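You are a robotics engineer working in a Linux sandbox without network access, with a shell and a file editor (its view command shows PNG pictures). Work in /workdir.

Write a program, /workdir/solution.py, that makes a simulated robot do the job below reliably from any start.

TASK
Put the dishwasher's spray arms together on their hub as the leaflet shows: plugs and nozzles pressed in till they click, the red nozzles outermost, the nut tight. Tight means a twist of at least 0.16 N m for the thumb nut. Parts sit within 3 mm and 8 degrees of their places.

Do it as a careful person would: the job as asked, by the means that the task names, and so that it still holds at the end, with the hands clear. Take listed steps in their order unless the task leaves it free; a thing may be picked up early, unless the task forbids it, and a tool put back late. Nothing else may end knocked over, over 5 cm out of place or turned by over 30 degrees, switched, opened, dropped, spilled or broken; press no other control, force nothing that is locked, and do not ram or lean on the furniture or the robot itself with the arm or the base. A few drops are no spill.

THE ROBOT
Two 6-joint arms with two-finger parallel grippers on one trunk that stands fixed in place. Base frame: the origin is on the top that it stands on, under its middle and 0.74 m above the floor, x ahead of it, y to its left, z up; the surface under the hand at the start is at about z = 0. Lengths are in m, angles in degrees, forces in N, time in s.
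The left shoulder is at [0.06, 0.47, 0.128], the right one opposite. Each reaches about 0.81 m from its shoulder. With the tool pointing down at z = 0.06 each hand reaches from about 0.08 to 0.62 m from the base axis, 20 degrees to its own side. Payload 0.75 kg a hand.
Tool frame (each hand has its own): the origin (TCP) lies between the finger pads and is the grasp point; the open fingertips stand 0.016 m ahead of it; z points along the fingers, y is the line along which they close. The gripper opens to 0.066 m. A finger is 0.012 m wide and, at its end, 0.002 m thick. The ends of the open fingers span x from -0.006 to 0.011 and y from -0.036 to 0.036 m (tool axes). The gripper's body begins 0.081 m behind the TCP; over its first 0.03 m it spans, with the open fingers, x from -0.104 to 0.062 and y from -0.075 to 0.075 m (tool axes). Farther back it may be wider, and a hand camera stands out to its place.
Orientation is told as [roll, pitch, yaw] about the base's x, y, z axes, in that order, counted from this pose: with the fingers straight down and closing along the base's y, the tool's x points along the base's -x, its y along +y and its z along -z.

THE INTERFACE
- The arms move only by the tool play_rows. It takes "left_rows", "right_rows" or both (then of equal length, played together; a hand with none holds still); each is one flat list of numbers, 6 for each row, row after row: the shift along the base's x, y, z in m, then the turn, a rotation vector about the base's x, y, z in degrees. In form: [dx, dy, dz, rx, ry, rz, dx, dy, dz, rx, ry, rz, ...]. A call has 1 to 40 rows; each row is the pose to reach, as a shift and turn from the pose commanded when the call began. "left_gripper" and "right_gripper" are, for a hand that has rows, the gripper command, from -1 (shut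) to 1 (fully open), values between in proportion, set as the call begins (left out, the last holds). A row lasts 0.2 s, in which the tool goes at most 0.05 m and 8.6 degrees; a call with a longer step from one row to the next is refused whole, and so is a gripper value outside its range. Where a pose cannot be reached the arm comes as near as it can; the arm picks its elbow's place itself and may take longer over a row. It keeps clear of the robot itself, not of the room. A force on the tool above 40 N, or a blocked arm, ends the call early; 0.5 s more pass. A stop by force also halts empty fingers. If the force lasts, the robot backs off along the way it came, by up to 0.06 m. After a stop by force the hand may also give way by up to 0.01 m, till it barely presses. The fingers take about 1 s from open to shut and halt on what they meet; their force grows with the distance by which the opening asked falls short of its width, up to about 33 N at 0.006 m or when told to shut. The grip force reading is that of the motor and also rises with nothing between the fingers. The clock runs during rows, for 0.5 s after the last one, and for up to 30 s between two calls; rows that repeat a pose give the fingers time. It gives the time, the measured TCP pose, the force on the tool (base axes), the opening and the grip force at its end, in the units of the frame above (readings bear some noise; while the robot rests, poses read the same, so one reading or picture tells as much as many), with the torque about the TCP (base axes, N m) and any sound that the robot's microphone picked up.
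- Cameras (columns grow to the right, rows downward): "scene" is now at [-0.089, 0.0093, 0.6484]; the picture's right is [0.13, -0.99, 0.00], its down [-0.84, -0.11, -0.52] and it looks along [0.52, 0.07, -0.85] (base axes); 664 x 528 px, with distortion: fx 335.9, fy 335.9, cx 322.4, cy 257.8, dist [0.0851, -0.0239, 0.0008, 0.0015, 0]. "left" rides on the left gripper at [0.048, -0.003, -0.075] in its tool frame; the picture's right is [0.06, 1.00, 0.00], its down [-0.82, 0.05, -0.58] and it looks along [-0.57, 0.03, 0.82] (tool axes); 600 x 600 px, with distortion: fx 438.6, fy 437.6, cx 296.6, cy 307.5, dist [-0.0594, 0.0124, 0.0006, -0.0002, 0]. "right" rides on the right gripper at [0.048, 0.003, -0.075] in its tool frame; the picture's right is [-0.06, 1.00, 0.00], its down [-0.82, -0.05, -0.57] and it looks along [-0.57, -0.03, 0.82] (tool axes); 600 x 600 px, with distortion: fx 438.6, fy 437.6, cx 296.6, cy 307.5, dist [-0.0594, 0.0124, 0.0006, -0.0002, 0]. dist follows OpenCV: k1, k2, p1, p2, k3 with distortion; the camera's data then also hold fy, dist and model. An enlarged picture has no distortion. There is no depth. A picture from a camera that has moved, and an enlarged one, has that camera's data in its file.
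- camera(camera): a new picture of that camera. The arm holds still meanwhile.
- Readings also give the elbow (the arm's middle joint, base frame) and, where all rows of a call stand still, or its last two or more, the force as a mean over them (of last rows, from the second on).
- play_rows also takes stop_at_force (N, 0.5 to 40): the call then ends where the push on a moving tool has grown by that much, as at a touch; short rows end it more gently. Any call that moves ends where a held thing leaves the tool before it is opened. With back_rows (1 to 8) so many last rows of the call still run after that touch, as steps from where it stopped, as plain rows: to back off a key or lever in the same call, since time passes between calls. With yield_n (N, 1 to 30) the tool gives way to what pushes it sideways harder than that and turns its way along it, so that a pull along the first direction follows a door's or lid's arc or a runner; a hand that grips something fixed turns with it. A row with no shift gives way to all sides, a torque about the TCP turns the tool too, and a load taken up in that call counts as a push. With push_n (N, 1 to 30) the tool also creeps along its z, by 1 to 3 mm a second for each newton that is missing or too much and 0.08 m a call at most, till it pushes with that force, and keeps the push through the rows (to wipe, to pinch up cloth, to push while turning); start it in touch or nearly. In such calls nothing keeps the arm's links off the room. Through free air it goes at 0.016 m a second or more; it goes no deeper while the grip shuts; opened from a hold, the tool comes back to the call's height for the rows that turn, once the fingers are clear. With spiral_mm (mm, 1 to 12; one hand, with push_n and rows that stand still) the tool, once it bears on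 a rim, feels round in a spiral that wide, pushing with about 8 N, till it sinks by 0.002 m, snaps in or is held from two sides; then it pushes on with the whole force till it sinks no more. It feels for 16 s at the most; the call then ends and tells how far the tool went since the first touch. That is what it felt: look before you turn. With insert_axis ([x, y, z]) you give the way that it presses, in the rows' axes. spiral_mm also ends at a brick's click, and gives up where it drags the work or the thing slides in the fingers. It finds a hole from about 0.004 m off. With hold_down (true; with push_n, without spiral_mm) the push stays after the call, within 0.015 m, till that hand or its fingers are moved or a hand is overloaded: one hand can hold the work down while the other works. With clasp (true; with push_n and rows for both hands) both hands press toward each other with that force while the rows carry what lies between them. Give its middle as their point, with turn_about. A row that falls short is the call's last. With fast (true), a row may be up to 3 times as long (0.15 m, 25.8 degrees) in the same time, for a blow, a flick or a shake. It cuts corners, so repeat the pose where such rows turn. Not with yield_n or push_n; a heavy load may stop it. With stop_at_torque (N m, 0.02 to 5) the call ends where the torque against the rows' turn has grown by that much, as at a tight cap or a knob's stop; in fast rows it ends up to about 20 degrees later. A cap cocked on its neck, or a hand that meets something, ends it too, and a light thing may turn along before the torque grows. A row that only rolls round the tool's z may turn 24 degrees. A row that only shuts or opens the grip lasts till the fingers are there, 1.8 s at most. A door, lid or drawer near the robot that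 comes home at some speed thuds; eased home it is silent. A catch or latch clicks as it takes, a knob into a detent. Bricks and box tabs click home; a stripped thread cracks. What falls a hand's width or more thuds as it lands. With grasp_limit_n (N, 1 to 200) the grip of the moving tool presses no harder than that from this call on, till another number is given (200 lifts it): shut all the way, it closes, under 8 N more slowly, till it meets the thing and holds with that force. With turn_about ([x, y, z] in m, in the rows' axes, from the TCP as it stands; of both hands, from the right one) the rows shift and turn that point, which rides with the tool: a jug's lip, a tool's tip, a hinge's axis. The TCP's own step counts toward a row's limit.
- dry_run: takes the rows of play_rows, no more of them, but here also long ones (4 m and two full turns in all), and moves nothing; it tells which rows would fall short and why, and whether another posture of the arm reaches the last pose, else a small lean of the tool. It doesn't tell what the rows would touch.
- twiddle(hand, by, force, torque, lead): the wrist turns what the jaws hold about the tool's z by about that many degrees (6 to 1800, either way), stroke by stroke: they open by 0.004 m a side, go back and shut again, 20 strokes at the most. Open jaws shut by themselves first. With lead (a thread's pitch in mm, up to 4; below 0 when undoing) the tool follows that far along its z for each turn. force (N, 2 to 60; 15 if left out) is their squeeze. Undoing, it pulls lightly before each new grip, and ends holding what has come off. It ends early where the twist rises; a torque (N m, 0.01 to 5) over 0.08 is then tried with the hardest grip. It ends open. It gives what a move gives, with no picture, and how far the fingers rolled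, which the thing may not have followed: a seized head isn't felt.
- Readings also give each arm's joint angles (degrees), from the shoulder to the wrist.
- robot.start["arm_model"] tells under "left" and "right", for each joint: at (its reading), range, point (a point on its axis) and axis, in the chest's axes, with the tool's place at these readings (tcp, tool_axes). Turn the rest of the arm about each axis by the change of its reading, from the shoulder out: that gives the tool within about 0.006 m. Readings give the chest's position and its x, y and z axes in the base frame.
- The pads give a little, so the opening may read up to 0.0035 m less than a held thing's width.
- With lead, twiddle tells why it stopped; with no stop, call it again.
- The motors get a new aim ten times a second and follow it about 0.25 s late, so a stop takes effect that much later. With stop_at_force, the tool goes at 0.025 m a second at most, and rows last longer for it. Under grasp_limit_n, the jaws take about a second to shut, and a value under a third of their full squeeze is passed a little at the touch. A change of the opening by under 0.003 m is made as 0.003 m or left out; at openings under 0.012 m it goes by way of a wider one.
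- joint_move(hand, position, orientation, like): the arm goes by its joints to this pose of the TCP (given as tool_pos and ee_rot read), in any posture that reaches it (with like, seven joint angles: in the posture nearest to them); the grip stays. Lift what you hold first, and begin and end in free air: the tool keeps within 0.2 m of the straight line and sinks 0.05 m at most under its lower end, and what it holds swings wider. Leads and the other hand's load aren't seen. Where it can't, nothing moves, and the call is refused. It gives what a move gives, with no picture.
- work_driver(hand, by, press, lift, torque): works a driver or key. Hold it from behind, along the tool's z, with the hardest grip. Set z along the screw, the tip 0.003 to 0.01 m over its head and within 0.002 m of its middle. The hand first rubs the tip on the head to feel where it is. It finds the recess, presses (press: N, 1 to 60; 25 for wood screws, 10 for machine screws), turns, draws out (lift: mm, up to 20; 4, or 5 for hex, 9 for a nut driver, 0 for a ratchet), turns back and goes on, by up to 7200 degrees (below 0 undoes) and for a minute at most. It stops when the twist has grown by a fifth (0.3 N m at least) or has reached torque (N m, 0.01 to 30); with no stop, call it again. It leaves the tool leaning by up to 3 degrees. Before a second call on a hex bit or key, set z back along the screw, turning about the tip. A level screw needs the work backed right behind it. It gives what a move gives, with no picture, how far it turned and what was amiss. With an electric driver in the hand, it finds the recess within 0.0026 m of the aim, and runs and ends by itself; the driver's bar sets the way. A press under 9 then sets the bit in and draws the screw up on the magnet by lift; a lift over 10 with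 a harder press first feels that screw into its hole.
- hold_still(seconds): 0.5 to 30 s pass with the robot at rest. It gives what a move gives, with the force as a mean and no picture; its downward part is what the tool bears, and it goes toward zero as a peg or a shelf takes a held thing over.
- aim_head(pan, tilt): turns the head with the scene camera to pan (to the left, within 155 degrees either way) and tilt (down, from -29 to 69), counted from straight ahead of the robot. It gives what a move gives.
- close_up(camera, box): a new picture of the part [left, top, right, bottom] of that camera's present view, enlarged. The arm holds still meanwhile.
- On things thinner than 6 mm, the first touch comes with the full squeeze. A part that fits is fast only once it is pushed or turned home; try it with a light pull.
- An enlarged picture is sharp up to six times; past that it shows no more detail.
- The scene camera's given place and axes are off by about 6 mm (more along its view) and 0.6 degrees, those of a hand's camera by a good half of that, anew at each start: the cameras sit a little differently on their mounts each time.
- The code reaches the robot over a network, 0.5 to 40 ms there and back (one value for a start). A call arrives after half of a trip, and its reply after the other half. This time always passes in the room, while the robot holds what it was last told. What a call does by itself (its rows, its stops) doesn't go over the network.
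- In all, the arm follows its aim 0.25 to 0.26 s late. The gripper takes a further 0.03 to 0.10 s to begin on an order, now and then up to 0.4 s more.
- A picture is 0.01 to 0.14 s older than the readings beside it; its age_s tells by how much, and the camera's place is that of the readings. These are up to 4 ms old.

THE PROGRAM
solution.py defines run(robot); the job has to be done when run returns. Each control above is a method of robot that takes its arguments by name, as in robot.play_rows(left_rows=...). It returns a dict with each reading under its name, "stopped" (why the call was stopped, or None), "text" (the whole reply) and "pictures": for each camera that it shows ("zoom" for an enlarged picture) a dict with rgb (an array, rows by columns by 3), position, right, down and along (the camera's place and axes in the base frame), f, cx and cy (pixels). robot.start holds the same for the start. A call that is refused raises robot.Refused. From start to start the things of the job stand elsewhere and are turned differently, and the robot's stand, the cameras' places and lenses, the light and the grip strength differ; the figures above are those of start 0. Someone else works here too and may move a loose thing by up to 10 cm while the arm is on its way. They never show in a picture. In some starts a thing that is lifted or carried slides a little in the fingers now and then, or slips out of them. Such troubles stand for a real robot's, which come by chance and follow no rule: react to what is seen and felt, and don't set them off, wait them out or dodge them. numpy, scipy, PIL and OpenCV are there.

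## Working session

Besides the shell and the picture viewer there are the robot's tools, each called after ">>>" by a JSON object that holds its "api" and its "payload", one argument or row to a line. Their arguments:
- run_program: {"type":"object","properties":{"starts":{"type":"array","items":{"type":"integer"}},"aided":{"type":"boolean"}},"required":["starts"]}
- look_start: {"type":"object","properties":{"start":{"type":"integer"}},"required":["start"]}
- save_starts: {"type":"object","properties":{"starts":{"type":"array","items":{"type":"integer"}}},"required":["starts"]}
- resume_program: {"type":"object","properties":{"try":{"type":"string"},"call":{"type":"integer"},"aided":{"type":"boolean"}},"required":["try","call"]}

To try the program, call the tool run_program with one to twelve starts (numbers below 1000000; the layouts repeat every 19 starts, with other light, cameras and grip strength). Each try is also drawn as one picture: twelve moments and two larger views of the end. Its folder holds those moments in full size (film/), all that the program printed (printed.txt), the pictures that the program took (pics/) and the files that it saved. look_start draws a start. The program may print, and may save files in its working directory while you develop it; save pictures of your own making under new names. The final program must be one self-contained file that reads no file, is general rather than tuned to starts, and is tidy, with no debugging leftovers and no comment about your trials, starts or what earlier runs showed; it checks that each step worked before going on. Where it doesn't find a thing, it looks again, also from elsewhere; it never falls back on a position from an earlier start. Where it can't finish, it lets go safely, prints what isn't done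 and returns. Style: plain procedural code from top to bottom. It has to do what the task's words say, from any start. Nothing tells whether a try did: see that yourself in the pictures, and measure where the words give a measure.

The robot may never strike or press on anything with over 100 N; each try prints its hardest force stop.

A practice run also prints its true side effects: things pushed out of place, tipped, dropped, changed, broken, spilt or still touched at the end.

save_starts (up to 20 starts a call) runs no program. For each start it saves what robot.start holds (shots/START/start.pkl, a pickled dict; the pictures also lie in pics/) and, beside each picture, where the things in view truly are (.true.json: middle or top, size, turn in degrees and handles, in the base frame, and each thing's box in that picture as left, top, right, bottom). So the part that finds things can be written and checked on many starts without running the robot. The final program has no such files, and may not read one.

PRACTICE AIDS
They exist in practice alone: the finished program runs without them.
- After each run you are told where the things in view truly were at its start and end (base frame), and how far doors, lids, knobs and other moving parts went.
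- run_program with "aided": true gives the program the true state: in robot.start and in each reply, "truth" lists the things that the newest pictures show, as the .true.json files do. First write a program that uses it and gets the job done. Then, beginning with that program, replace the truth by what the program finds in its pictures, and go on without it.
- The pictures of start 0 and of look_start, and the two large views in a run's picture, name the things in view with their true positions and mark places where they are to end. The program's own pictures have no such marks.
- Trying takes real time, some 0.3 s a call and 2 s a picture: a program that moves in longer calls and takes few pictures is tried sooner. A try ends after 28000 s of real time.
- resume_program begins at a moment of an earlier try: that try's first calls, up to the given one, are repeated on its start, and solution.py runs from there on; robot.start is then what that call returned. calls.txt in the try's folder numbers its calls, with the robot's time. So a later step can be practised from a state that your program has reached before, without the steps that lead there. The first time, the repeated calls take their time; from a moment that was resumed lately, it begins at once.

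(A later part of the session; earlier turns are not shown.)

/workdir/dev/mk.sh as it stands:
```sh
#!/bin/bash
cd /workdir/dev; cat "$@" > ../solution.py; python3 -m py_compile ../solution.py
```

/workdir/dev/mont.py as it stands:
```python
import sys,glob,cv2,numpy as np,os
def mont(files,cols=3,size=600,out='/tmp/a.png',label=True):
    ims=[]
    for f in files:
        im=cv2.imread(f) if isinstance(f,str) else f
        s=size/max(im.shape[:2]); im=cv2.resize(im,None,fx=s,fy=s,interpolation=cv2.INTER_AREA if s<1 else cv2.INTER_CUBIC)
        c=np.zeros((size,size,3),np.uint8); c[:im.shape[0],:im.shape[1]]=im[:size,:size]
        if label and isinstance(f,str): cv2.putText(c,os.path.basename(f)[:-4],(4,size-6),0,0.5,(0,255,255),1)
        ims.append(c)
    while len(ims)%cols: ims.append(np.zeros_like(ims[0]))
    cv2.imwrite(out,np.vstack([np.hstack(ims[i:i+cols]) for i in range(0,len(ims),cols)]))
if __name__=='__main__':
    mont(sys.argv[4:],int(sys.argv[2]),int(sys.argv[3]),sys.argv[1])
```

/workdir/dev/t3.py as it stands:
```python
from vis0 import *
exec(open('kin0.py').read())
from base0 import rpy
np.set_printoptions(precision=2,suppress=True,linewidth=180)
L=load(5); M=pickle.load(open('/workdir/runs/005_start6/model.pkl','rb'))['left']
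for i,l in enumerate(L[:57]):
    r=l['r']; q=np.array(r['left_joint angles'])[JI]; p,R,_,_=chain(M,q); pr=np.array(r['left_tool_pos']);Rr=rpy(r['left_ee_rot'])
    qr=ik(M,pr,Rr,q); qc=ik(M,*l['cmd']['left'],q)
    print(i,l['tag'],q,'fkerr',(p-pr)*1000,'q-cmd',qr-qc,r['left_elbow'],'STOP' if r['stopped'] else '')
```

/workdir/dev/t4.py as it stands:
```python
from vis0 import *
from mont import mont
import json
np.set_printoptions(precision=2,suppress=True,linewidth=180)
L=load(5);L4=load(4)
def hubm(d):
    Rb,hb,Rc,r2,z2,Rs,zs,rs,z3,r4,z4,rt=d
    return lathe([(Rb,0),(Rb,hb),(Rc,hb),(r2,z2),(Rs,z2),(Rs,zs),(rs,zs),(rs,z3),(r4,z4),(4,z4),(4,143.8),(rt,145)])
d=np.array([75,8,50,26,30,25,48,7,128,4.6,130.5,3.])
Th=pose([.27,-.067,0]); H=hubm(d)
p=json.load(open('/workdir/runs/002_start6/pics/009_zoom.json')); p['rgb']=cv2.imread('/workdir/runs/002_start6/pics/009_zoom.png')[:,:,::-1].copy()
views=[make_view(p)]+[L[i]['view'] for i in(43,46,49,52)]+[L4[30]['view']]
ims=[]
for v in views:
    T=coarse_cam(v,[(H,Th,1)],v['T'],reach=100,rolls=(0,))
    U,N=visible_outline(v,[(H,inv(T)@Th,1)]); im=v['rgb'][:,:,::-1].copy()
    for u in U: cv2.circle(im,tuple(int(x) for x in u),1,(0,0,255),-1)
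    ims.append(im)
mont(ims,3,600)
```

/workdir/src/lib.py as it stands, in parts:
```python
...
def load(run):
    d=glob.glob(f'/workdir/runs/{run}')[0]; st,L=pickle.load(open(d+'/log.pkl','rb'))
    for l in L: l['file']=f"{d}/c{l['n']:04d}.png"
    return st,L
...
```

```bash
cd /workdir/src; cat c_see.py
```

```text
# ---------------------------------------------------------------- finding shapes in pictures

def make_view(picture, T, arm=None):
    """An undistorted picture with its camera's pose and a mask of what the fingers leave free."""
    rgb = np.ascontiguousarray(picture["rgb"])
    f = np.array([picture["f"], picture.get("fy", picture["f"])])
    centre = np.array([picture["cx"], picture["cy"]])
    if picture.get("dist") is not None:
        lens = np.array([[f[0], 0, centre[0]], [0, f[1], centre[1]], [0, 0, 1]])
        maps = cv2.initUndistortRectifyMap(lens, np.array(picture["dist"]), None, lens, rgb.shape[1::-1], cv2.CV_32FC1)
        rgb = cv2.remap(rgb, *maps, cv2.INTER_CUBIC, borderMode=cv2.BORDER_REPLICATE)
    free = np.zeros(rgb.shape[:2], np.uint8)
    free[4:-4, 4:-4] = 1
    view = dict(rgb=rgb, f=f, centre=centre, T=T, free=free, maps={},
                soft=cv2.GaussianBlur(16 * np.sqrt(rgb.astype(np.float32) + 8), (0, 0), 0.8))
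    if arm is None:
        return view
    return covered(view, [apply(tool_at(arm), finger_corners(arm["width"], side)) for side in (1, -1)])


def covered(view, solids):
    """The view without what these convex clouds of points hide."""
    free = view["free"].copy()
    for points in solids:
        hull = cv2.convexHull(np.clip(project(view, points), -5000, 5000).astype(np.int32))
        cv2.fillConvexPoly(free, hull, 0)
        cv2.polylines(free, [hull], True, 0, int(view["f"][0] / 80))
    return dict(view, free=free)


def project(view, points):
    local = (points - view["T"][:3, 3]) @ view["T"][:3, :3]
    return local[..., :2] / np.maximum(local[..., 2:], 1) * view["f"] + view["centre"]


def sample(image, pixels):
    """An image's values at these pixels; those outside take the nearest border's."""
    at = np.clip(pixels + 0.5, 0, np.array(image.shape[1::-1]) - 1).astype(int)
    return image[at[..., 1], at[..., 0]]


def hidden_by(shape, points, eye, margin=-0.15):
    """Which of its own points a shape hides from the eye."""
    ray = eye - points
    ray[np.abs(ray) < 1e-6] = 1e-6
    hidden = np.zeros(len(points), bool)
    for r0, z0, r1, z1 in shape["cones"]:
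        ends = (np.array([[z0 - margin], [z1 + margin]]) - points[:, 2]) / ray[:, 2]
        first, last = np.maximum(ends.min(0), 0), np.minimum(ends.max(0), 1)
        slope = (r1 - r0) / (z1 - z0)
        radius = r0 + margin * np.hypot(1, slope) + slope * (points[:, 2] - z0)
        a = (ray[:, :2] ** 2).sum(1) - (slope * ray[:, 2]) ** 2
        b = (points[:, :2] * ray[:, :2]).sum(1) - radius * slope * ray[:, 2]
        c = (points[:, :2] ** 2).sum(1) - radius ** 2
        t = np.array([first, last, np.clip(-b / np.maximum(a, 1e-9), first, last)])
        hidden |= (first < last) & ((a * t * t + 2 * b * t + c).min(0) < 0)
    for low, high in shape["boxes"]:
        ends = (np.array([[low], [high]]) + [[[-margin]], [[margin]]] - points) / ray
        hidden |= np.maximum(ends.min(0).max(1), 0) < np.minimum(ends.max(0).min(1), 1)
    return hidden


def outline(view, shape, T):
    """The shape's visible edge points, with their pixels and the edges' normals in the picture."""
    eye = apply(inv(T), view["T"][:3, 3])
    edges = [(shape["points"], shape["tangents"])]
    for r0, z0, r1, z1 in shape["cones"]:
        cosine = (r0 + (r1 - r0) / (z1 - z0) * (eye[2] - z0)) / max(norm(eye[:2]), 1e-6)
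        for side in (1, -1) if abs(cosine) < 0.98 else ():
            out = turn(z=heading(eye) + side * np.degrees(np.arccos(cosine)))[:, 0]
            edges.append(along_line(r0 * out + [0, 0, z0], r1 * out + [0, 0, z1]))
    points, tangents = map(np.vstack, zip(*edges))
    seen = ~hidden_by(shape, points, eye)
    points, tangents = points[seen], tangents[seen]
    pixels = project(view, apply(T, points))
    along = project(view, apply(T, points + 0.1 * tangents)) - pixels
    normals = along[:, ::-1] * [1, -1] / np.maximum(norm(along, axis=1, keepdims=True), 1e-9)
    return points, pixels, normals


def edges_across(view, pixels, normals, reach):
    """Offsets and strengths of the picture's edges on a line across each outline point."""
    steps = np.arange(-reach - 2, reach + 3, dtype=np.float32)
    lines = pixels[:, None] + steps[:, None] * normals[:, None]
    sideways = (normals[:, ::-1] * [1, -1])[:, None]
    profile = sum(cv2.remap(view["soft"], (lines + k * sideways).astype(np.float32), None, cv2.INTER_LINEAR,
                            borderMode=cv2.BORDER_REPLICATE) for k in (-1.5, 0, 1.5)) / 3
    slope = norm(profile[:, 2:] - profile[:, :-2], axis=2) / 2
    before, here, after = slope[:, :-2], slope[:, 1:-1], slope[:, 2:]
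    offsets = steps[2:-2] + np.clip((before - after) / np.minimum(2 * (before - 2 * here + after), -1e-6), -0.5, 0.5)
    peaks = (here >= before) & (here > after) & (here > 2)
    return offsets, np.where(peaks, np.minimum(here / 25, 1) ** 0.7, 0)


def fit(view, shape, guess, spread, reaches=(8, 5, 3, 2)):
    """Pull a guessed pose onto the picture's edges. spread tells how far off it may be, along and
    about its own axes. Gives the pose, the share of its edges that were found, and their weight."""
    pivot = pose((0, 0, shape["grip"]))
    T, trust = guess, 1 / np.square(spread)
    for reach in reaches:
        points, pixels, normals = outline(view, shape, T)
        free = sample(view["free"], pixels) > 0
        if free.sum() < 12:
            return dict(T=guess, share=0.0, count=0)
        points, pixels, normals = points[free], pixels[free], normals[free]
        offsets, strengths = edges_across(view, pixels, normals, reach)
        local = inv(view["T"]) @ T
        depth = apply(local, points)[:, 2:]
        pull = np.c_[normals * view["f"], -(normals * (pixels - view["centre"])).sum(1)] / depth @ local[:3, :3]
        J = np.c_[pull, np.radians(np.cross(points - pivot[:3, 3], pull))]
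        back = change_of(inv(T @ pivot) @ guess @ pivot)
        step, rows = np.zeros(6), np.arange(len(J))
        for width in np.maximum(reach / 2 * 0.85 ** np.arange(6), 0.7):
            votes = strengths * np.exp(-0.5 * ((offsets - (J @ step)[:, None]) / width) ** 2)
            best = votes.argmax(1)
            weighted = J.T * votes[rows, best] / width ** 2
            step = np.linalg.solve(weighted @ J + np.diag(trust), weighted @ offsets[rows, best] + trust * back)
        T = T @ pivot @ nudge(step) @ inv(pivot)
    found = (strengths[rows, best] > 0) & (np.abs(offsets[rows, best] - J @ step) < 1.2)
    return dict(T=T, share=found.mean(), count=found.sum(), weight=weighted @ J)


def edge_maps(view, shrink):
    """For eight directions, how much each pixel looks like an edge that faces that way."""
    if shrink not in view["maps"]:
        small = cv2.resize(view["soft"], None, fx=1 / shrink, fy=1 / shrink, interpolation=cv2.INTER_AREA)
        gx, gy = (cv2.Sobel(small, cv2.CV_32F, k, 1 - k) / 8 for k in (1, 0))
        xx, xy, yy = (cv2.transform(g, np.ones((1, 3))) for g in (gx * gx, gx * gy, gy * gy))
        free = cv2.resize(view["free"], small.shape[1::-1], interpolation=cv2.INTER_NEAREST)
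        strength = free * (xx + yy) / (xx + yy + 25)
        size = np.hypot(xx - yy, 2 * xy) + 1e-6
        maps = []
        for angle in np.arange(8, dtype=np.float32) * np.pi / 4:
            facing = 0.5 + ((xx - yy) * np.cos(angle) + 2 * xy * np.sin(angle)) / (2 * size)
            maps.append(cv2.GaussianBlur(strength * (facing * facing * facing - 0.3), (0, 0), 0.8))
        view["maps"][shrink] = np.pad(np.array(maps), ((0, 0), (1, 1), (1, 1)))
    return view["maps"][shrink]


def colour_mask(view, colour):
    if colour not in view["maps"]:
        r, g, b = cv2.split(cv2.blur(view["rgb"], (3, 3)).astype(np.float32) + 4)
        blue = (b > 1.3 * r) & (g > 1.1 * r)
        bright = np.maximum(r, b)
        yellow = (g > 1.5 * b) & (g > 0.55 * r)
        red = (r > 1.7 * g) & (r > 1.7 * b) & ~yellow
        plain = ~(yellow | red | (b > 1.45 * r))
        view["maps"].update(blue=blue, yellow=yellow, red=red, black=(bright < 95) & ~red & (b - r < 38),
                            white=plain & (bright > 110), steel=plain)
    return view["maps"][colour]


def colour_share(view, shape, T, shifts):
    """How much of the shape's body has its colour, for each of these shifts of its pose."""
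    body = circle(0.65 * shape["radius"], shape["grip"], 8)
    return sample(colour_mask(view, shape["colour"]), project(view, apply(T, body) + shifts[:, None])).mean(1)


def edge_scores(view, shape, T, shifts):
    """How well the shape's edges meet the picture's, for each of these shifts of its pose."""
    middle = pose(shifts.mean(0)) @ T
    points, _, normals = outline(view, shape, middle)
    if len(points) < 12:
        return np.zeros(len(shifts))
    every = slice(None, None, len(points) // 150 + 1)
    shrink = max(1, round(shape["step"] * view["f"][0] / norm((middle - view["T"])[:3, 3]) / 1.5))
    maps = edge_maps(view, shrink)
    pixels = (project(view, apply(T, points[every]) + shifts[:, None]) + 0.5) / shrink + 1
    at = np.clip(pixels, 0, np.array(maps.shape[:0:-1]) - 1).astype(int)
    facing = np.round(heading(normals[every].T) / 22.5).astype(int) % 8
    return maps[facing, at[..., 1], at[..., 0]].mean(1)


def grid(low, high, step):
    x, y = np.meshgrid(*[np.arange(a, b + step, step) for a, b in zip(low, high)])
    return np.c_[x.ravel(), y.ravel(), np.zeros(x.size)]


def search(view, shape, rests, places, count=1):
    """The likeliest poses, well apart, of a shape that lies in one of these ways at one of these places."""
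    hits = []
    for number, T in enumerate(rests):
        if number == 0 or abs(T[2, 2] - rests[number - 1][2, 2]) > 0.1:
            shifts = places[sample(view["free"], project(view, places + apply(T, [0, 0, shape["grip"]]))) > 0]
            shifts = shifts[colour_share(view, shape, T, shifts) > 0.45]
            tiles = (shifts - places.min(0)) // (0.25 * view["T"][2, 3]) @ [1, 1000, 0]
        for key in np.unique(tiles):
            some = shifts[tiles == key]
            scores = edge_scores(view, shape, T, some)
            hits += [(scores[k], pose(some[k]) @ T) for k in peaks(scores, some, shape, count)]
    middles = np.array([apply(T, [0, 0, shape["grip"]]) for _, T in hits])
    return [hits[k] for k in peaks(np.array([score for score, _ in hits]), middles, shape, count)]


def peaks(scores, places, shape, count):
    scores, best = scores.copy(), []
    while len(best) < count and len(scores) and scores.max() > 0.02:
        best.append(scores.argmax())
        scores[norm(places - places[best[-1]], axis=1) < 1.8 * shape["radius"]] = 0
    return best
```

```bash
cd /workdir/src; cat d_arm.py x_dev.py x_collect.py mk.sh
```

```text
# ---------------------------------------------------------------- the arms

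DOWN = np.diag([-1.0, 1.0, -1.0])
TIP = np.array([3.6, 0.0, 16.5])
JOINTS = [0, 1, 3, 4, 5, 6]
FRICTION = np.array([0.2, 0.5, 0.45, 0.2, 0.18, 0.22])
STIFFNESS = np.array([43.0, 265.0, 227.0, 10.0, 37.0, 10.0])
TOO_SMALL = np.array([0.25, 0.25, 0.12, 0.05, 0.05, 0.3])
TRAVEL_HEIGHT = 185
FULL_OPENING = 66


def read_pose(reply, name):
    axes = Rotation.from_euler("xyz", reply[name + "_ee_rot"], degrees=True).as_matrix()
    return pose(1000 * np.array(reply[name + "_tool_pos"]), axes @ DOWN)


def camera_pose(picture):
    axes = np.stack([picture["right"], picture["down"], picture["along"]], 1)
    return pose(1000 * np.array(picture["position"]), Rotation.from_matrix(axes).as_matrix())


def set_up_arm(name, start):
    """An arm's 'error' holds its joint offsets, its base's shift and its camera's misfit."""
    model = start["arm_model"][name]
    shoulder, elbow, wrist = 1000 * np.array(model["point"])[[1, 3, 5]]
    upper = elbow - shoulder
    outward = turn(z=heading(wrist - shoulder))[:, 0]
    aim = read_pose(start, name)
    arm = dict(
        name=name, shoulder=shoulder + 1000 * np.array(start["chest position"]),
        links=(norm(upper), norm(wrist - elbow), norm(1000 * np.array(model["tcp"]) - wrist)),
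        rise=heading([upper @ outward, upper[2]]) + model["at"][1],
        range=np.array(model["range"])[JOINTS], aim=aim, error=np.zeros(15),
        mount=inv(aim) @ camera_pose(start["pictures"][name]), bias=np.zeros(6), held=None)
    take_readings(arm, start)
    return arm


def take_readings(arm, reply):
    arm["q"] = inverse(arm, read_pose(reply, arm["name"]))
    arm["width"] = 1000 * reply[arm["name"] + "_width"]


def forward(arm, q):
    upper, fore, hand = arm["links"]
    base = turn(z=-q[0])
    elbow = base @ turn(y=q[1] + q[2] - 90)
    axes = elbow @ turn(x=-q[3]) @ turn(y=q[4]) @ turn(x=-q[5]) @ turn(y=90)
    place = upper * (base @ turn(y=q[1] - arm["rise"]))[:, 0] + fore * elbow[:, 0]
    return pose(arm["shoulder"] + place + hand * axes[:, 2], axes)


def inverse(arm, T):
    upper, fore, hand = arm["links"]
    wrist = T[:3, 3] - hand * T[:3, 2] - arm["shoulder"]
    span = min(norm(wrist), upper + fore - 0.01)
    corners = np.array([upper ** 2 - fore ** 2 + span ** 2, span ** 2 - upper ** 2 - fore ** 2])
    lift, bend = np.degrees(np.arccos(np.clip(corners / (2 * upper * np.array([span, fore])), -1, 1)))
    slope = heading([norm(wrist[:2]), wrist[2]]) + lift
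    q = np.array([-heading(wrist), arm["rise"] - slope, bend + 90 - arm["rise"], 0, 0, 0])
    M = turn(y=90 - q[1] - q[2]) @ turn(z=q[0]) @ T[:3, :3] @ turn(y=-90)
    q[3:] = heading([-M[2, 0], -M[1, 0]]), tilt_of(M[::-1, ::-1]), heading([M[0, 2], -M[0, 1]])
    if abs(q[3]) > 90:
        q[3:] = wrap(q[3] + 180), -q[4], wrap(q[5] + 180)
    return q


def tool_at(arm, q=None):
    """Where the tool truly is when the joints read q."""
    q = arm["q"] if q is None else q
    return pose(arm["error"][6:9]) @ forward(arm, q + arm["error"][:6])


def camera_at(arm, q):
    return tool_at(arm, q) @ arm["mount"] @ nudge(arm["error"][9:])


def joints_for(arm, T):
    return inverse(arm, pose(-arm["error"][6:9]) @ T) - arm["error"][:6]


def reachable(arm, T, least_bend=40):
    q = joints_for(arm, T)
    inside = (q > arm["range"][:, 0] + 4) & (q < arm["range"][:, 1] - 4)
    return bool(inside.all() and least_bend < q[2] < 160 and abs(q[3]) < 80 and abs(q[4]) > 12)


def jacobian(arm, q, point):
    """Shift of a point of the tool, and the tool's turn, for a degree of each joint."""
    T = tool_at(arm, q)
    columns = []
    for step in 0.01 * np.eye(6):
        moved = tool_at(arm, q + step)
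        columns.append(np.r_[apply(moved, point) - apply(T, point), change_of(moved @ inv(T))[3:]])
    return 100 * np.array(columns).T


def sag(arm, q):
    """How far the arm's own weight pulls each joint past its command."""
    upper, fore = np.cos(np.radians([arm["rise"] - q[1], q[1] + q[2] - 90]))
    return np.array([0, 0.62 * upper + 0.52 * fore, 0.5 * fore, 0, 0, 0])


def drive(arm, path, opening=None, push=None, touching=False, **options):
    """Play joint angles, a row each, making up for sag, friction and a push (N, one a row)."""
    name = arm["name"]
    steps = np.diff(np.vstack([arm["q"], path]), axis=0)
    moving = np.abs(steps).sum(0) > 0.04
    aims, side = [], np.zeros(6)
    for k, (q, step) in enumerate(zip(path, steps)):
        side = np.where(np.abs(step) > 0.002, np.sign(step), side) * moving
        command = q - sag(arm, q) - arm["bias"] + FRICTION * side
        if push is not None:
            command += 3.283 * (push[k] @ jacobian(arm, q, TIP)[:3]) / STIFFNESS
        aims.append(forward(arm, command))
    if opening is not None:
        options[name + "_gripper"] = float(np.clip(2 * opening / FULL_OPENING - 1, -1, 1))
    aims = within_row_limits(arm["aim"], aims)
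    for first in range(0, len(aims), 40):
        rows = [np.r_[(T - arm["aim"])[:3, 3] / 1000, change_of(T @ inv(arm["aim"]))[3:]]
                for T in aims[first:first + 40]]
        reply = job["robot"].play_rows(**{name + "_rows": np.ravel(rows).tolist()}, **options)
        take_readings(arm, reply)
        arm["aim"] = read_pose(reply, name) if reply["stopped"] else aims[first:first + 40][-1]
        if reply["stopped"]:
            return reply
    if not touching:
        arm["bias"] = np.clip(arm["bias"] + (arm["q"] - path[-1]) * moving, -0.5, 0.5)
    return reply


def within_row_limits(start, aims):
    rows = []
    for T in aims:
        change = change_of(inv(start) @ T)
        count = int(max(norm(change[:3]) / 49, norm(change[3:]) / 8.4)) + 1
        rows += [start @ nudge(change * k / count) for k in range(1, count + 1)]
        start = T
    return rows


def round_shoulder(arm, T):
    """A pose as bearing, distance and height from the shoulder, and three turns of the tool."""
    offset = T[:3, 3] - arm["shoulder"]
    axes = Rotation.from_matrix(turn(z=-heading(offset)) @ T[:3, :3] @ DOWN)
    return np.r_[heading(offset), norm(offset[:2]), offset[2], axes.as_euler("XYZ", degrees=True)]


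def from_shoulder(arm, numbers):
    bearing = turn(z=numbers[0])
    axes = bearing @ Rotation.from_euler("XYZ", numbers[3:], degrees=True).as_matrix() @ DOWN
    return pose(arm["shoulder"] + bearing @ [numbers[1], 0, numbers[2]], axes)


def between(arm, start, goal, stride):
    """Poses that lead round the shoulder from start to goal and ease in at the end."""
    a, b = round_shoulder(arm, start), round_shoulder(arm, goal)
    length = norm([np.radians(b[0] - a[0]) * max(a[1], b[1]), *(b - a)[1:3]])
    angle = norm(b[3:] - a[3:] + [0, 0, b[0] - a[0]])
    strides = max(length / stride, angle / 7.5)
    weights = [0.5] + [1] * int(np.ceil(strides - 1.15)) + [0.5, 0.15] if length > 3 or angle > 3 else [1, 0.3]
    return [from_shoulder(arm, a + (b - a) * part) for part in np.cumsum(weights) / sum(weights)]


def spare_small_moves(arm, goal, point):
    """The pose near goal that brings the point there without tiny moves of the sticky joints."""
    q = joints_for(arm, goal)
    free = np.abs(q - arm["q"]) > TOO_SMALL
    free[3:5] = True
    weights = np.array([1, 1, 0.4, 0.6, 0.6, 0.3])
    J = jacobian(arm, q, point) * weights[:, None]
    change = np.where(free, 0, arm["q"] - q)
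    change[free] = np.linalg.lstsq(J[:, free], -J @ change, rcond=None)[0]
    return tool_at(arm, q + change)


def move(arm, *goals, stride=42, point=TIP, **options):
    """Move the tool through these poses."""
    start, poses = tool_at(arm), []
    for goal in (*goals[:-1], spare_small_moves(arm, goals[-1], point)):
        poses += between(arm, start, goal, stride)
        start = goal
    return drive(arm, [joints_for(arm, T) for T in poses], **options)


def travel(arm, goal, height=TRAVEL_HEIGHT, **options):
    """Go up, across at a height that clears the work, and down to the goal."""
    start = tool_at(arm)
    corners = [raised(T, height - apply(T, TIP)[2]) for T in (start, goal) if apply(T, TIP)[2] < height - 5]
    return move(arm, *corners, goal, **options)


def tool_pose(tip, yaw, lean=0.0):
    """The fingertips at tip, closing level across the heading yaw and leaning toward it."""
    return pose(tip, turn(z=yaw) @ turn(y=-lean) @ DOWN) @ pose(-TIP)


def bearing_of(arm, place):
    return heading(np.asarray(place)[:2] - arm["shoulder"][:2])


def park(arm):
    travel(arm, tool_pose([*(arm["shoulder"][:2] + [270, 0]), 240], 0), opening=FULL_OPENING)


# ---- development only
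import pickle, time, os
np.set_printoptions(precision=2, suppress=True, linewidth=200)
class Spy:
    def __init__(s, robot):
        s.r = robot; s.start = robot.start; s.Refused = robot.Refused; s.n = 0; s.t0 = time.time(); s.t = robot.start.get('t'); s.truth = robot.start.get('truth'); s.log = []
    def __getattr__(s, name):
        def call(**kw):
            r = getattr(s.r, name)(**kw); s.n += 1; s.t = r.get('t', s.t)
            if r.get('truth'): s.truth = r['truth']
            d = {k: v for k, v in r.items() if k != 'pictures'}
            if r.get('pictures'):
                d['pictures'] = {}
                for c, p in r['pictures'].items():
                    d['pictures'][c] = {k: v for k, v in p.items() if k != 'rgb'}
                    cv2.imwrite(f'c{s.n:04d}.png', p['rgb'][:, :, ::-1], [cv2.IMWRITE_PNG_COMPRESSION, 1])
            s.log.append(dict(n=s.n, call=name, kw=kw, reply=d, tag=job.get('tag'), state=pickle.dumps((arms, [dict(t) for t in things])) if r.get('pictures') else None))
            if r.get('stopped'): print(f'  [{s.n}] STOP', r['stopped'])
            snd = [l for l in r.get('text', '').split('\n') if 'sound' in l.lower() or 'heard' in l.lower()]
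            if snd: print(f'  [{s.n}]', snd)
            return r
        return call
    def save(s):
        st = {k: v for k, v in s.start.items() if k != 'pictures'}; st['pictures'] = {c: {k: v for k, v in p.items() if k != 'rgb'} for c, p in s.start.get('pictures', {}).items()}
        pickle.dump((st, s.log), open('log.pkl', 'wb'))
        print('calls', s.n, 'sim', s.t, 'real', round(time.time() - s.t0))
def aimed(arm, target, distance, lean, side, roll, off):
    axes = turn(z=bearing_of(arm, target)) @ turn(x=side) @ turn(y=-lean) @ turn(z=roll) @ DOWN
    return pose(target - axes @ (arm['mount'][:3, 3] + distance * turn(y=-off)[:, 2]), axes)
def run(robot):
    robot = job['robot'] = Spy(robot)
    try:
        print(os.getcwd(), os.path.exists('/workdir/src/a_base.py'), os.cpu_count())
        for n in ('left', 'right'): arms[n] = set_up_arm(n, robot.start)
        for a in arms.values(): park(a)
        job['tag'] = 'scene'
        robot.aim_head(pan=0, tilt=56); r = robot.camera(camera='scene'); pic = r['pictures']['scene']
        tr = {}
        for t in r['truth']: tr.setdefault(t['name'], []).append(1000 * np.array(t['centre']))
        Ti = inv(camera_pose(pic))
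        for y0, y1 in ((60, 580), (-250, 250), (-620, -80)):
            P = apply(Ti, [[x, y, 20] for x in (110, 560) for y in (y0, y1)]); U = P[:, :2] / P[:, 2:] * pic['f'] + [pic['cx'], pic['cy']]
            robot.close_up(camera='scene', box=[int(v) for v in np.clip(np.r_[U.min(0), U.max(0)], 0, [663, 527, 663, 527])])
        hub = tr['spray arm hub'][0] * [1, 1, 0] + [0, 0, 40]
        for a, tray in ((arms['left'], tr['narrow rinse arm'][0]), (arms['right'], np.mean(tr['white nozzle'] + tr['flush plug'], 0))):
            views = [(hub, 290, 10, 0, 0, 18), (hub, 280, 25, 20, 60, 12), (hub, 300, 10, -15, 105, 22), (hub, 270, 35, 0, 0, 10), (hub, 280, 25, -20, -60, 22), (hub, 300, 10, 15, -105, 14),
                     (tray, 300, 5, -12, -70, 15), (tray, 290, -5, 0, 0, 15), (tray, 300, 10, 12, 70, 15)]
            for k, (t, d, lean, side, roll, off) in enumerate(views):
                while lean < 60 and not reachable(a, aimed(a, t, d, lean, side, roll, off), 45): lean += 5
                T = aimed(a, t, d, lean, side, roll, off); job['tag'] = 'hub' if k < 6 else 'tray'
                if lean >= 60: print('skip', k); continue
                travel(a, T, opening=40 if k == 7 else 66)
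                print(a['name'], k, lean, apply(T, TIP).round(0), a['q'].round(0), 'err', a['q'] - joints_for(a, T), 'bias', a['bias'])
                robot.camera(camera=a['name'])
                if k in (0, 7): job['tag'] = 'fingers'; robot.close_up(camera=a['name'], box=[100, 150, 500, 550])
            park(a)
    finally:
        robot.save()
#!/bin/bash
cd /workdir/src; cat "$@" > ../solution.py; python3 -m py_compile ../solution.py
```

```bash
cd /workdir/src; cat lib.py; cat t3.py; cat t4.py; ls ../runs ../runs/010_start0 | head -80
```

```text
import glob,pickle,sys,os
def use(*files):
    g=sys.modules['__main__'].__dict__
    for f in files: exec(compile(open('/workdir/src/'+f).read(),f,'exec'),g)
def load(run):
    d=glob.glob(f'/workdir/runs/{run}')[0]; st,L=pickle.load(open(d+'/log.pkl','rb'))
    for l in L: l['file']=f"{d}/c{l['n']:04d}.png"
    return st,L
def picture(l):
    import cv2
    p=dict(list(l['reply']['pictures'].values())[0]); p['rgb']=cv2.imread(l['file'])[:,:,::-1].copy(); return p
sys.path.append('/workdir/dev')
from mont import mont
def overlay(view,items,scale=1,crop=None):
    import cv2,numpy as np
    g=sys.modules['__main__'].__dict__
    im=cv2.resize(view['rgb'][:,:,::-1],None,fx=scale,fy=scale,interpolation=cv2.INTER_CUBIC); allu=[]
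    for it in items:
        P,U,N=g['outline'](view,*it); ok=g['sample'](view['free'],U)>0
        if not ok.any(): continue
        o,s=g['edges_across'](view,U[ok],N[ok],2); good=((s>0)&(abs(o)<1.2)).any(1); allu.append(U[ok])
        for u,k in zip(U[ok],good): cv2.circle(im,tuple(int(v) for v in np.round(((u+.5)*scale-.5)*16)),16,(0,255,0) if k else (255,0,255),-1,cv2.LINE_AA,4)
    if crop and allu:
        u=np.vstack(allu)*scale; c=(u.min(0)+u.max(0))/2; h=(u.max(0)-u.min(0)).max()/2*crop
        im=im[int(max(0,c[1]-h)):int(c[1]+h),int(max(0,c[0]-h)):int(c[0]+h)]
    return im
NAME={'spray arm hub':'hub','bearing ring':'ring','wide wash arm':'wide arm','spacer bush':'spacer','narrow rinse arm':'narrow arm','flush plug':'plug','white nozzle':'white nozzle','red nozzle':'red nozzle','thumb nut':'nut'}
def fit_dims(build,d,sig,V,spread,rounds=(6,4,3,2,2,2),minshare=0.45):
    import numpy as np
    from scipy.spatial import cKDTree
    g=sys.modules['__main__'].__dict__; d=np.array(d,float)+1e-3; d0=d.copy(); n=len(d); V=[[v,T] for v,T in V]
    for reach in rounds:
        sh=build(d); shs=[build(d+1e-3*e) for e in np.eye(n)]; H=np.diag(1/np.square(sig)); b=H@(d0-d); shares=[]
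        for it in V:
            v=it[0]; f=g['fit'](v,sh,it[1],spread,reaches=(reach+2,reach,2)); T=it[1]=f['T']; shares.append(f['share'])
            if f['share']<minshare: continue
            P,U,N=g['outline'](v,sh,T); ok=g['sample'](v['free'],U)>0; P,U,N=P[ok],U[ok],N[ok]; J=[]
            for s in shs:
                P2,U2,_=g['outline'](v,s,T); dist,j=cKDTree(P2).query(P); J.append(((U2[j]-U)*N).sum(1)/1e-3*(dist<0.01))
            for e in np.eye(6): J.append(((g['project'](v,g['apply'](T@g['nudge'](e*1e-3),P))-U)*N).sum(1)/1e-3)
            J=np.array(J).T; o,s=g['edges_across'](v,U,N,reach); w=max(reach/2.5,.7); votes=s*np.exp(-.5*(o/w)**2); k=votes.argmax(1); r=np.arange(len(k))
            W=J.T*votes[r,k]; A=W@J; A[n:,n:]+=np.diag(1/np.square(spread)); c=W@o[r,k]; K=A[:n,n:]@np.linalg.inv(A[n:,n:])
            H=H+A[:n,:n]-K@A[n:,:n]; b=b+c[:n]-K@c[n:]
        d=d+np.linalg.solve(H,b)*1.3; print(d,'share',np.mean(shares).round(2))
    print('sd',np.sqrt(np.diag(np.linalg.inv(H))))
    return d,V
from lib import *
import time
use('a_base.py','b_shapes.py','c_see.py','d_arm.py'); np.set_printoptions(precision=2,suppress=True,linewidth=180)
V=[]
for run in('010_start0','010_start8','010_start12'):
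  st,L=load(run); hub=[np.array(t['centre'])*1000 for t in L[3]['reply']['truth'] if 'hub' in t['name']][0]
  for l in L:
    if l['state'] and l['tag']=='hub':
        a=pickle.loads(l['state'])[0][l['kw']['camera']]; v=make_view(picture(l),camera_at(a,a['q']),a); t0=time.time(); sh=SHAPES['hub']
        hits=[search(v,sh,[pose((0,0,z))],hub[:2]-45,hub[:2]+45)[0] for z in(-24,-16,-8,0,8,16,24)]; s,T=max(hits,key=lambda h:h[0]); t1=time.time()
        f=fit(v,sh,T,[10,10,10,4,4,1],reaches=(16,12,8,5,3,2)); print(run,l['n'],round(s,2),T[:3,3]-hub*[1,1,0],round(f['share'],2),change_of(f['T'])-[*hub[:2],0,0,0,0],round(t1-t0,2),round(time.time()-t1,2))
        V.append((v,f['T']))
pickle.dump([({k:x for k,x in v.items() if k!='maps'}|{'maps':{}},T) for v,T in V],open('/tmp/hubviews.pkl','wb'))
mont([overlay(v,[(sh,T)],3,1.1) for v,T in V[:36:4]][:6],3,660)
from lib import *
use('a_base.py','b_shapes.py','c_see.py','d_arm.py'); np.set_printoptions(precision=2,suppress=True,linewidth=180)
V=pickle.load(open('/tmp/hubviews2.pkl','rb'))
def build(d):
    z1,r2,z2,r3,r4,z4,r5,z5,r6,z6,r7,z7,r8,r9,z0=d
    return make_shape([(75,z0),(75,z1),(r2,z2),(r3,z2),(r4,z4),(r5,z4),(r5,z5),(r6,z5),(r6,z6),(r7,z7),(r8,z7),(r8,143.8),(r9,145)],colour='steel',grip=0)
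d,V=fit_dims(build,[10,73,13.5,50.5,27,29,25.7,49.3,7,129,5,131,3.7,3,2.5],[2]*15,V,[10,10,10,3,3,1],rounds=(4,3,3,3,2,2,2,2))
pickle.dump(V,open('/tmp/hubviews3.pkl','wb'))
import json
L4=pickle.load(open('/workdir/runs/004_start6/log.pkl','rb')); print([(i,l['tag'],l['cam']) for i,l in enumerate(L4)][12:])
im=cv2.imread('/workdir/runs/004_start6/s029_hubside.png'); im2=cv2.imread('/workdir/runs/005_start6/s070_sz.png')
mont([cv2.resize(v['rgb'][:,:,::-1][int(u[1])-40:int(u[1])+40,int(u[0])-40:int(u[0])+40],None,fx=8,fy=8,interpolation=cv2.INTER_CUBIC) for v,T in [V[4],V[16],V[28]] for u in [project(v,apply(T,turn(z=heading(apply(inv(T),v['T'][:3,3]))+60)@[65,0,8]))]]+[im,im2],3,640)
../runs:
002_start6
003_start6
004_start6
005_start6
006_start1
007_start1
008_start0
009_start0
010_start0
010_start12
010_start14
010_start8
011_start0

../runs/010_start0:
c0004.png
c0005.png
c0006.png
c0007.png
c0009.png
c0010.png
c0012.png
c0014.png
c0016.png
c0018.png
c0020.png
c0022.png
c0024.png
c0025.png
c0027.png
c0030.png
c0031.png
c0033.png
c0035.png
c0037.png
c0039.png
c0041.png
c0043.png
c0045.png
c0046.png
c0048.png
calls.txt
film
film.png
log.pkl
pics
printed.txt
solution.py
```

View /workdir/runs/010_start0/c0004.png

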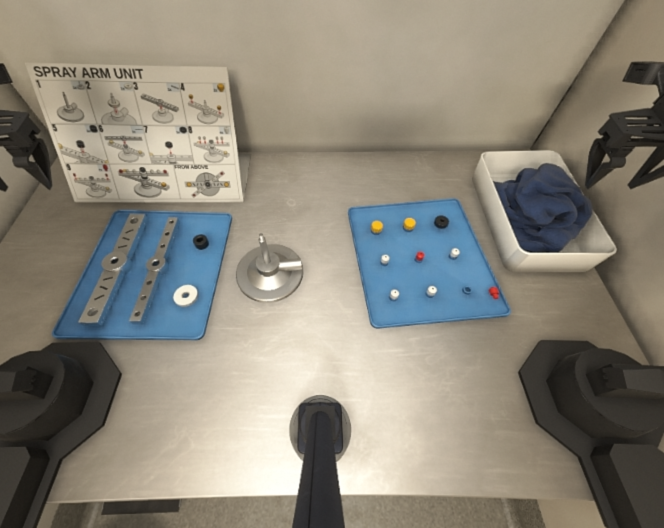

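```bash
cd /workdir/src; cat t2.py; cat ../dev/mont.py; cat ../runs/010_start0/calls.txt | head -20; python3 - <<'E'
from lib import *
st,L=load('010_start0')
print(st.keys())
print(L[0]['reply']['text'])
print(L[3]['reply'].keys())
for t in L[3]['reply']['truth']: print(t)
E
```

```text
from lib import *
import time
use('a_base.py','b_shapes.py','c_see.py','d_arm.py'); np.set_printoptions(precision=2,suppress=True,linewidth=180)
ims=[]
for run in('010_start0','010_start8','010_start12','010_start14'):
  st,L=load(run)
  for l,box,kinds in((L[4],((110,60),(560,580)),('ring','spacer','wide arm','narrow arm')),(L[5],((150,-220),(540,220)),('hub',)),(L[6],((110,-620),(560,-80)),('plug','nut','white nozzle','red nozzle'))):
    p=picture(l); v=make_view(p,camera_pose(p)); items=[]
    for k in kinds:
        t0=time.time(); sh=SHAPES[k]
        if 'arm' in k: sh=make_shape([(sh['radius'],0),(sh['radius'],sh['height'])],[(8.7,sh['height'])],colour='steel',grip=sh['height'])
        rests=[pose((0,0,4 if k!='hub' else 0))]
        if k=='red nozzle': rests+=[pose((0,0,12),turn(z=a)@turn(y=90))@pose((0,0,-15)) for a in range(0,360,15)]
        r=search(v,sh,rests,*map(np.array,box),count={'white nozzle':6,'plug':3,'red nozzle':3}.get(k,3)); t1=time.time()-t0
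        tr=[np.array(t['centre'])*1000 for t in L[3]['reply']['truth'] if NAME.get(t['name'])==k]
        out=[]
        for s,T in r:
            f=fit(v,sh,T,[3,3,3,.5,.5,3],reaches=(3,2,2)); c=apply(f['T'],[0,0,sh['height']/2]); d=min(tr,key=lambda t:norm(t-c))-c
            out.append(f"{s:.2f}/{f['share']:.2f}/"+(str(d.round(0)) if norm(d)<25 else 'X'))
            if norm(d)<25: items.append((sh,f['T']))
        print(run,k,round(t1,2),out)
    ims.append(overlay(v,items,1))
mont(ims[:6],3,664)
import sys,glob,cv2,numpy as np,os
def mont(files,cols=3,size=600,out='/tmp/a.png',label=True):
    ims=[]
    for f in files:
        im=cv2.imread(f) if isinstance(f,str) else f
        s=size/max(im.shape[:2]); im=cv2.resize(im,None,fx=s,fy=s,interpolation=cv2.INTER_AREA if s<1 else cv2.INTER_CUBIC)
        c=np.zeros((size,size,3),np.uint8); c[:im.shape[0],:im.shape[1]]=im[:size,:size]
        if label and isinstance(f,str): cv2.putText(c,os.path.basename(f)[:-4],(4,size-6),0,0.5,(0,255,255),1)
        ims.append(c)
    while len(ims)%cols: ims.append(np.zeros_like(ims[0]))
    cv2.imwrite(out,np.vstack([np.hstack(ims[i:i+cols]) for i in range(0,len(ims),cols)]))
if __name__=='__main__':
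    mont(sys.argv[4:],int(sys.argv[2]),int(sys.argv[3]),sys.argv[1])
1 3.0 s play_rows
2 5.9 s play_rows
3 7.0 s aim_head
4 7.0 s camera
5 7.1 s close_up
6 7.2 s close_up
7 7.2 s close_up
8 10.0 s play_rows
9 10.0 s camera
10 10.1 s close_up
11 12.8 s play_rows
12 12.9 s camera
13 15.6 s play_rows
14 15.7 s camera
15 19.6 s play_rows
16 19.6 s camera
17 23.0 s play_rows
18 23.0 s camera
19 26.4 s play_rows
20 26.4 s camera
dict_keys(['stopped', 'text', 't', 'left_tool_pos', 'left_ee_rot', 'left_contact_force', 'left_wrist_torque', 'left_width', 'left_grip_force', 'left_joint angles', 'left_elbow', 'right_tool_pos', 'right_ee_rot', 'right_contact_force', 'right_wrist_torque', 'right_width', 'right_grip_force', 'right_joint angles', 'right_elbow', 'chest position', 'chest axes', 'head pan, tilt', 'truth', 'arm_model', 'pictures'])
t: 3.0
left_tool_pos: [0.3342, 0.4697, 0.2646]
left_ee_rot: [-1.0, -0.6, 0.0]
left_contact_force: [6.7, 0.5, 3.0]
left_wrist_torque: [0.08, -0.2, 0.01]
left_width: 0.066
left_grip_force: 0.1
left_joint angles: [-0.6, -16.1, 0.0, 100.0, 1.0, 95.5, -0.6]
left_elbow: [0.0338, 0.4701, 0.433]
right_tool_pos: [0.3194, -0.1493, 0.2228]
right_ee_rot: [-0.6, 0.5, 0.3]
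right_contact_force: [3.9, 4.1, 2.2]
right_wrist_torque: [-0.15, 0.1, 0.05]
right_width: 0.066
right_grip_force: 0.1
right_joint angles: [51.0, 11.0, 0.0, 76.8, 0.0, 93.0, 50.7]
right_elbow: [0.1327, -0.38, 0.4108]
left joints allow a turn about the tool's z of: [170.0, -170.0]
chest position: [0.0, -0.0, 0.128]
chest axes: [[1.0, 0.0, 0.0], [0.0, 1.0, 0.0], [0.0, 0.0, 1.0]]
head pan, tilt: [7.5, 58.4]
dict_keys(['stopped', 'text', 'taken', 'truth', 'pictures'])
{'name': 'spray arm hub', 'centre': [0.319, 0.113, 0.073], 'size': [0.15, 0.15, 0.145], 'yaw': -174.0, 'tilt': 0, 'foot_top_z': [0.0, 0.145]}
{'name': 'bearing ring', 'centre': [0.259, 0.286, 0.01], 'size': [0.048, 0.048, 0.009], 'yaw': -92.0, 'tilt': 0, 'foot_top_z': [0.005, 0.014]}
{'name': 'wide wash arm', 'centre': [0.335, 0.447, 0.019], 'size': [0.28, 0.05, 0.028], 'yaw': -2.0, 'tilt': 0, 'foot_top_z': [0.005, 0.033]}
{'name': 'spacer bush', 'centre': [0.398, 0.28, 0.015], 'size': [0.032, 0.032, 0.02], 'yaw': 166.0, 'tilt': 0, 'foot_top_z': [0.005, 0.025]}
{'name': 'narrow rinse arm', 'centre': [0.332, 0.362, 0.016], 'size': [0.27, 0.04, 0.022], 'yaw': -2.0, 'tilt': 0, 'foot_top_z': [0.005, 0.027]}
{'name': 'flush plug', 'centre': [0.438, -0.138, 0.017], 'size': [0.028, 0.028, 0.024], 'yaw': -84.0, 'tilt': 0, 'foot_top_z': [0.005, 0.029]}
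{'name': 'flush plug', 'centre': [0.446, -0.218, 0.017], 'size': [0.028, 0.028, 0.024], 'yaw': -84.0, 'tilt': 0, 'foot_top_z': [0.005, 0.029]}
{'name': 'white nozzle', 'centre': [0.254, -0.157, 0.018], 'size': [0.017, 0.017, 0.025], 'yaw': -84.0, 'tilt': 0, 'foot_top_z': [0.005, 0.03]}
{'name': 'white nozzle', 'centre': [0.262, -0.237, 0.018], 'size': [0.017, 0.017, 0.025], 'yaw': -84.0, 'tilt': 0, 'foot_top_z': [0.005, 0.03]}
{'name': 'white nozzle', 'centre': [0.36, -0.307, 0.018], 'size': [0.017, 0.017, 0.025], 'yaw': -84.0, 'tilt': 0, 'foot_top_z': [0.005, 0.03]}
{'name': 'white nozzle', 'centre': [0.344, -0.148, 0.018], 'size': [0.017, 0.017, 0.025], 'yaw': -84.0, 'tilt': 0, 'foot_top_z': [0.005, 0.03]}
{'name': 'red nozzle', 'centre': [0.261, -0.369, 0.014], 'size': [0.017, 0.017, 0.025], 'yaw': -179.0, 'tilt': 90, 'foot_top_z': [0.005, 0.022]}
{'name': 'red nozzle', 'centre': [0.352, -0.228, 0.018], 'size': [0.017, 0.017, 0.025], 'yaw': -84.0, 'tilt': 0, 'foot_top_z': [0.005, 0.03]}
{'name': 'thumb nut', 'centre': [0.455, -0.297, 0.015], 'size': [0.034, 0.034, 0.019], 'yaw': -84.0, 'tilt': 0, 'foot_top_z': [0.005, 0.024]}
{'name': 'blue t-shirt', 'centre': [0.478, -0.507, 0.049], 'corners': [[0.378, -0.556, 0.047], [0.582, -0.576, 0.014], [0.598, -0.431, 0.024], [0.38, -0.417, 0.031]], 'top_z': 0.141, 'own_corners': [[0.596, -0.51, 0.007], [0.453, -0.521, 0.006], [0.593, -0.442, 0.006], [0.551, -0.571, 0.006]], 'lies_open': 0.12, 'neck': [0.341, -0.484, 0.009]}
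{'name': 'spray arm tray', 'centre': [0.332, 0.372, 0.006], 'size': [0.29, 0.33, 0.012], 'yaw': -92.0, 'tilt': 0, 'foot_top_z': [0.0, 0.012]}
```

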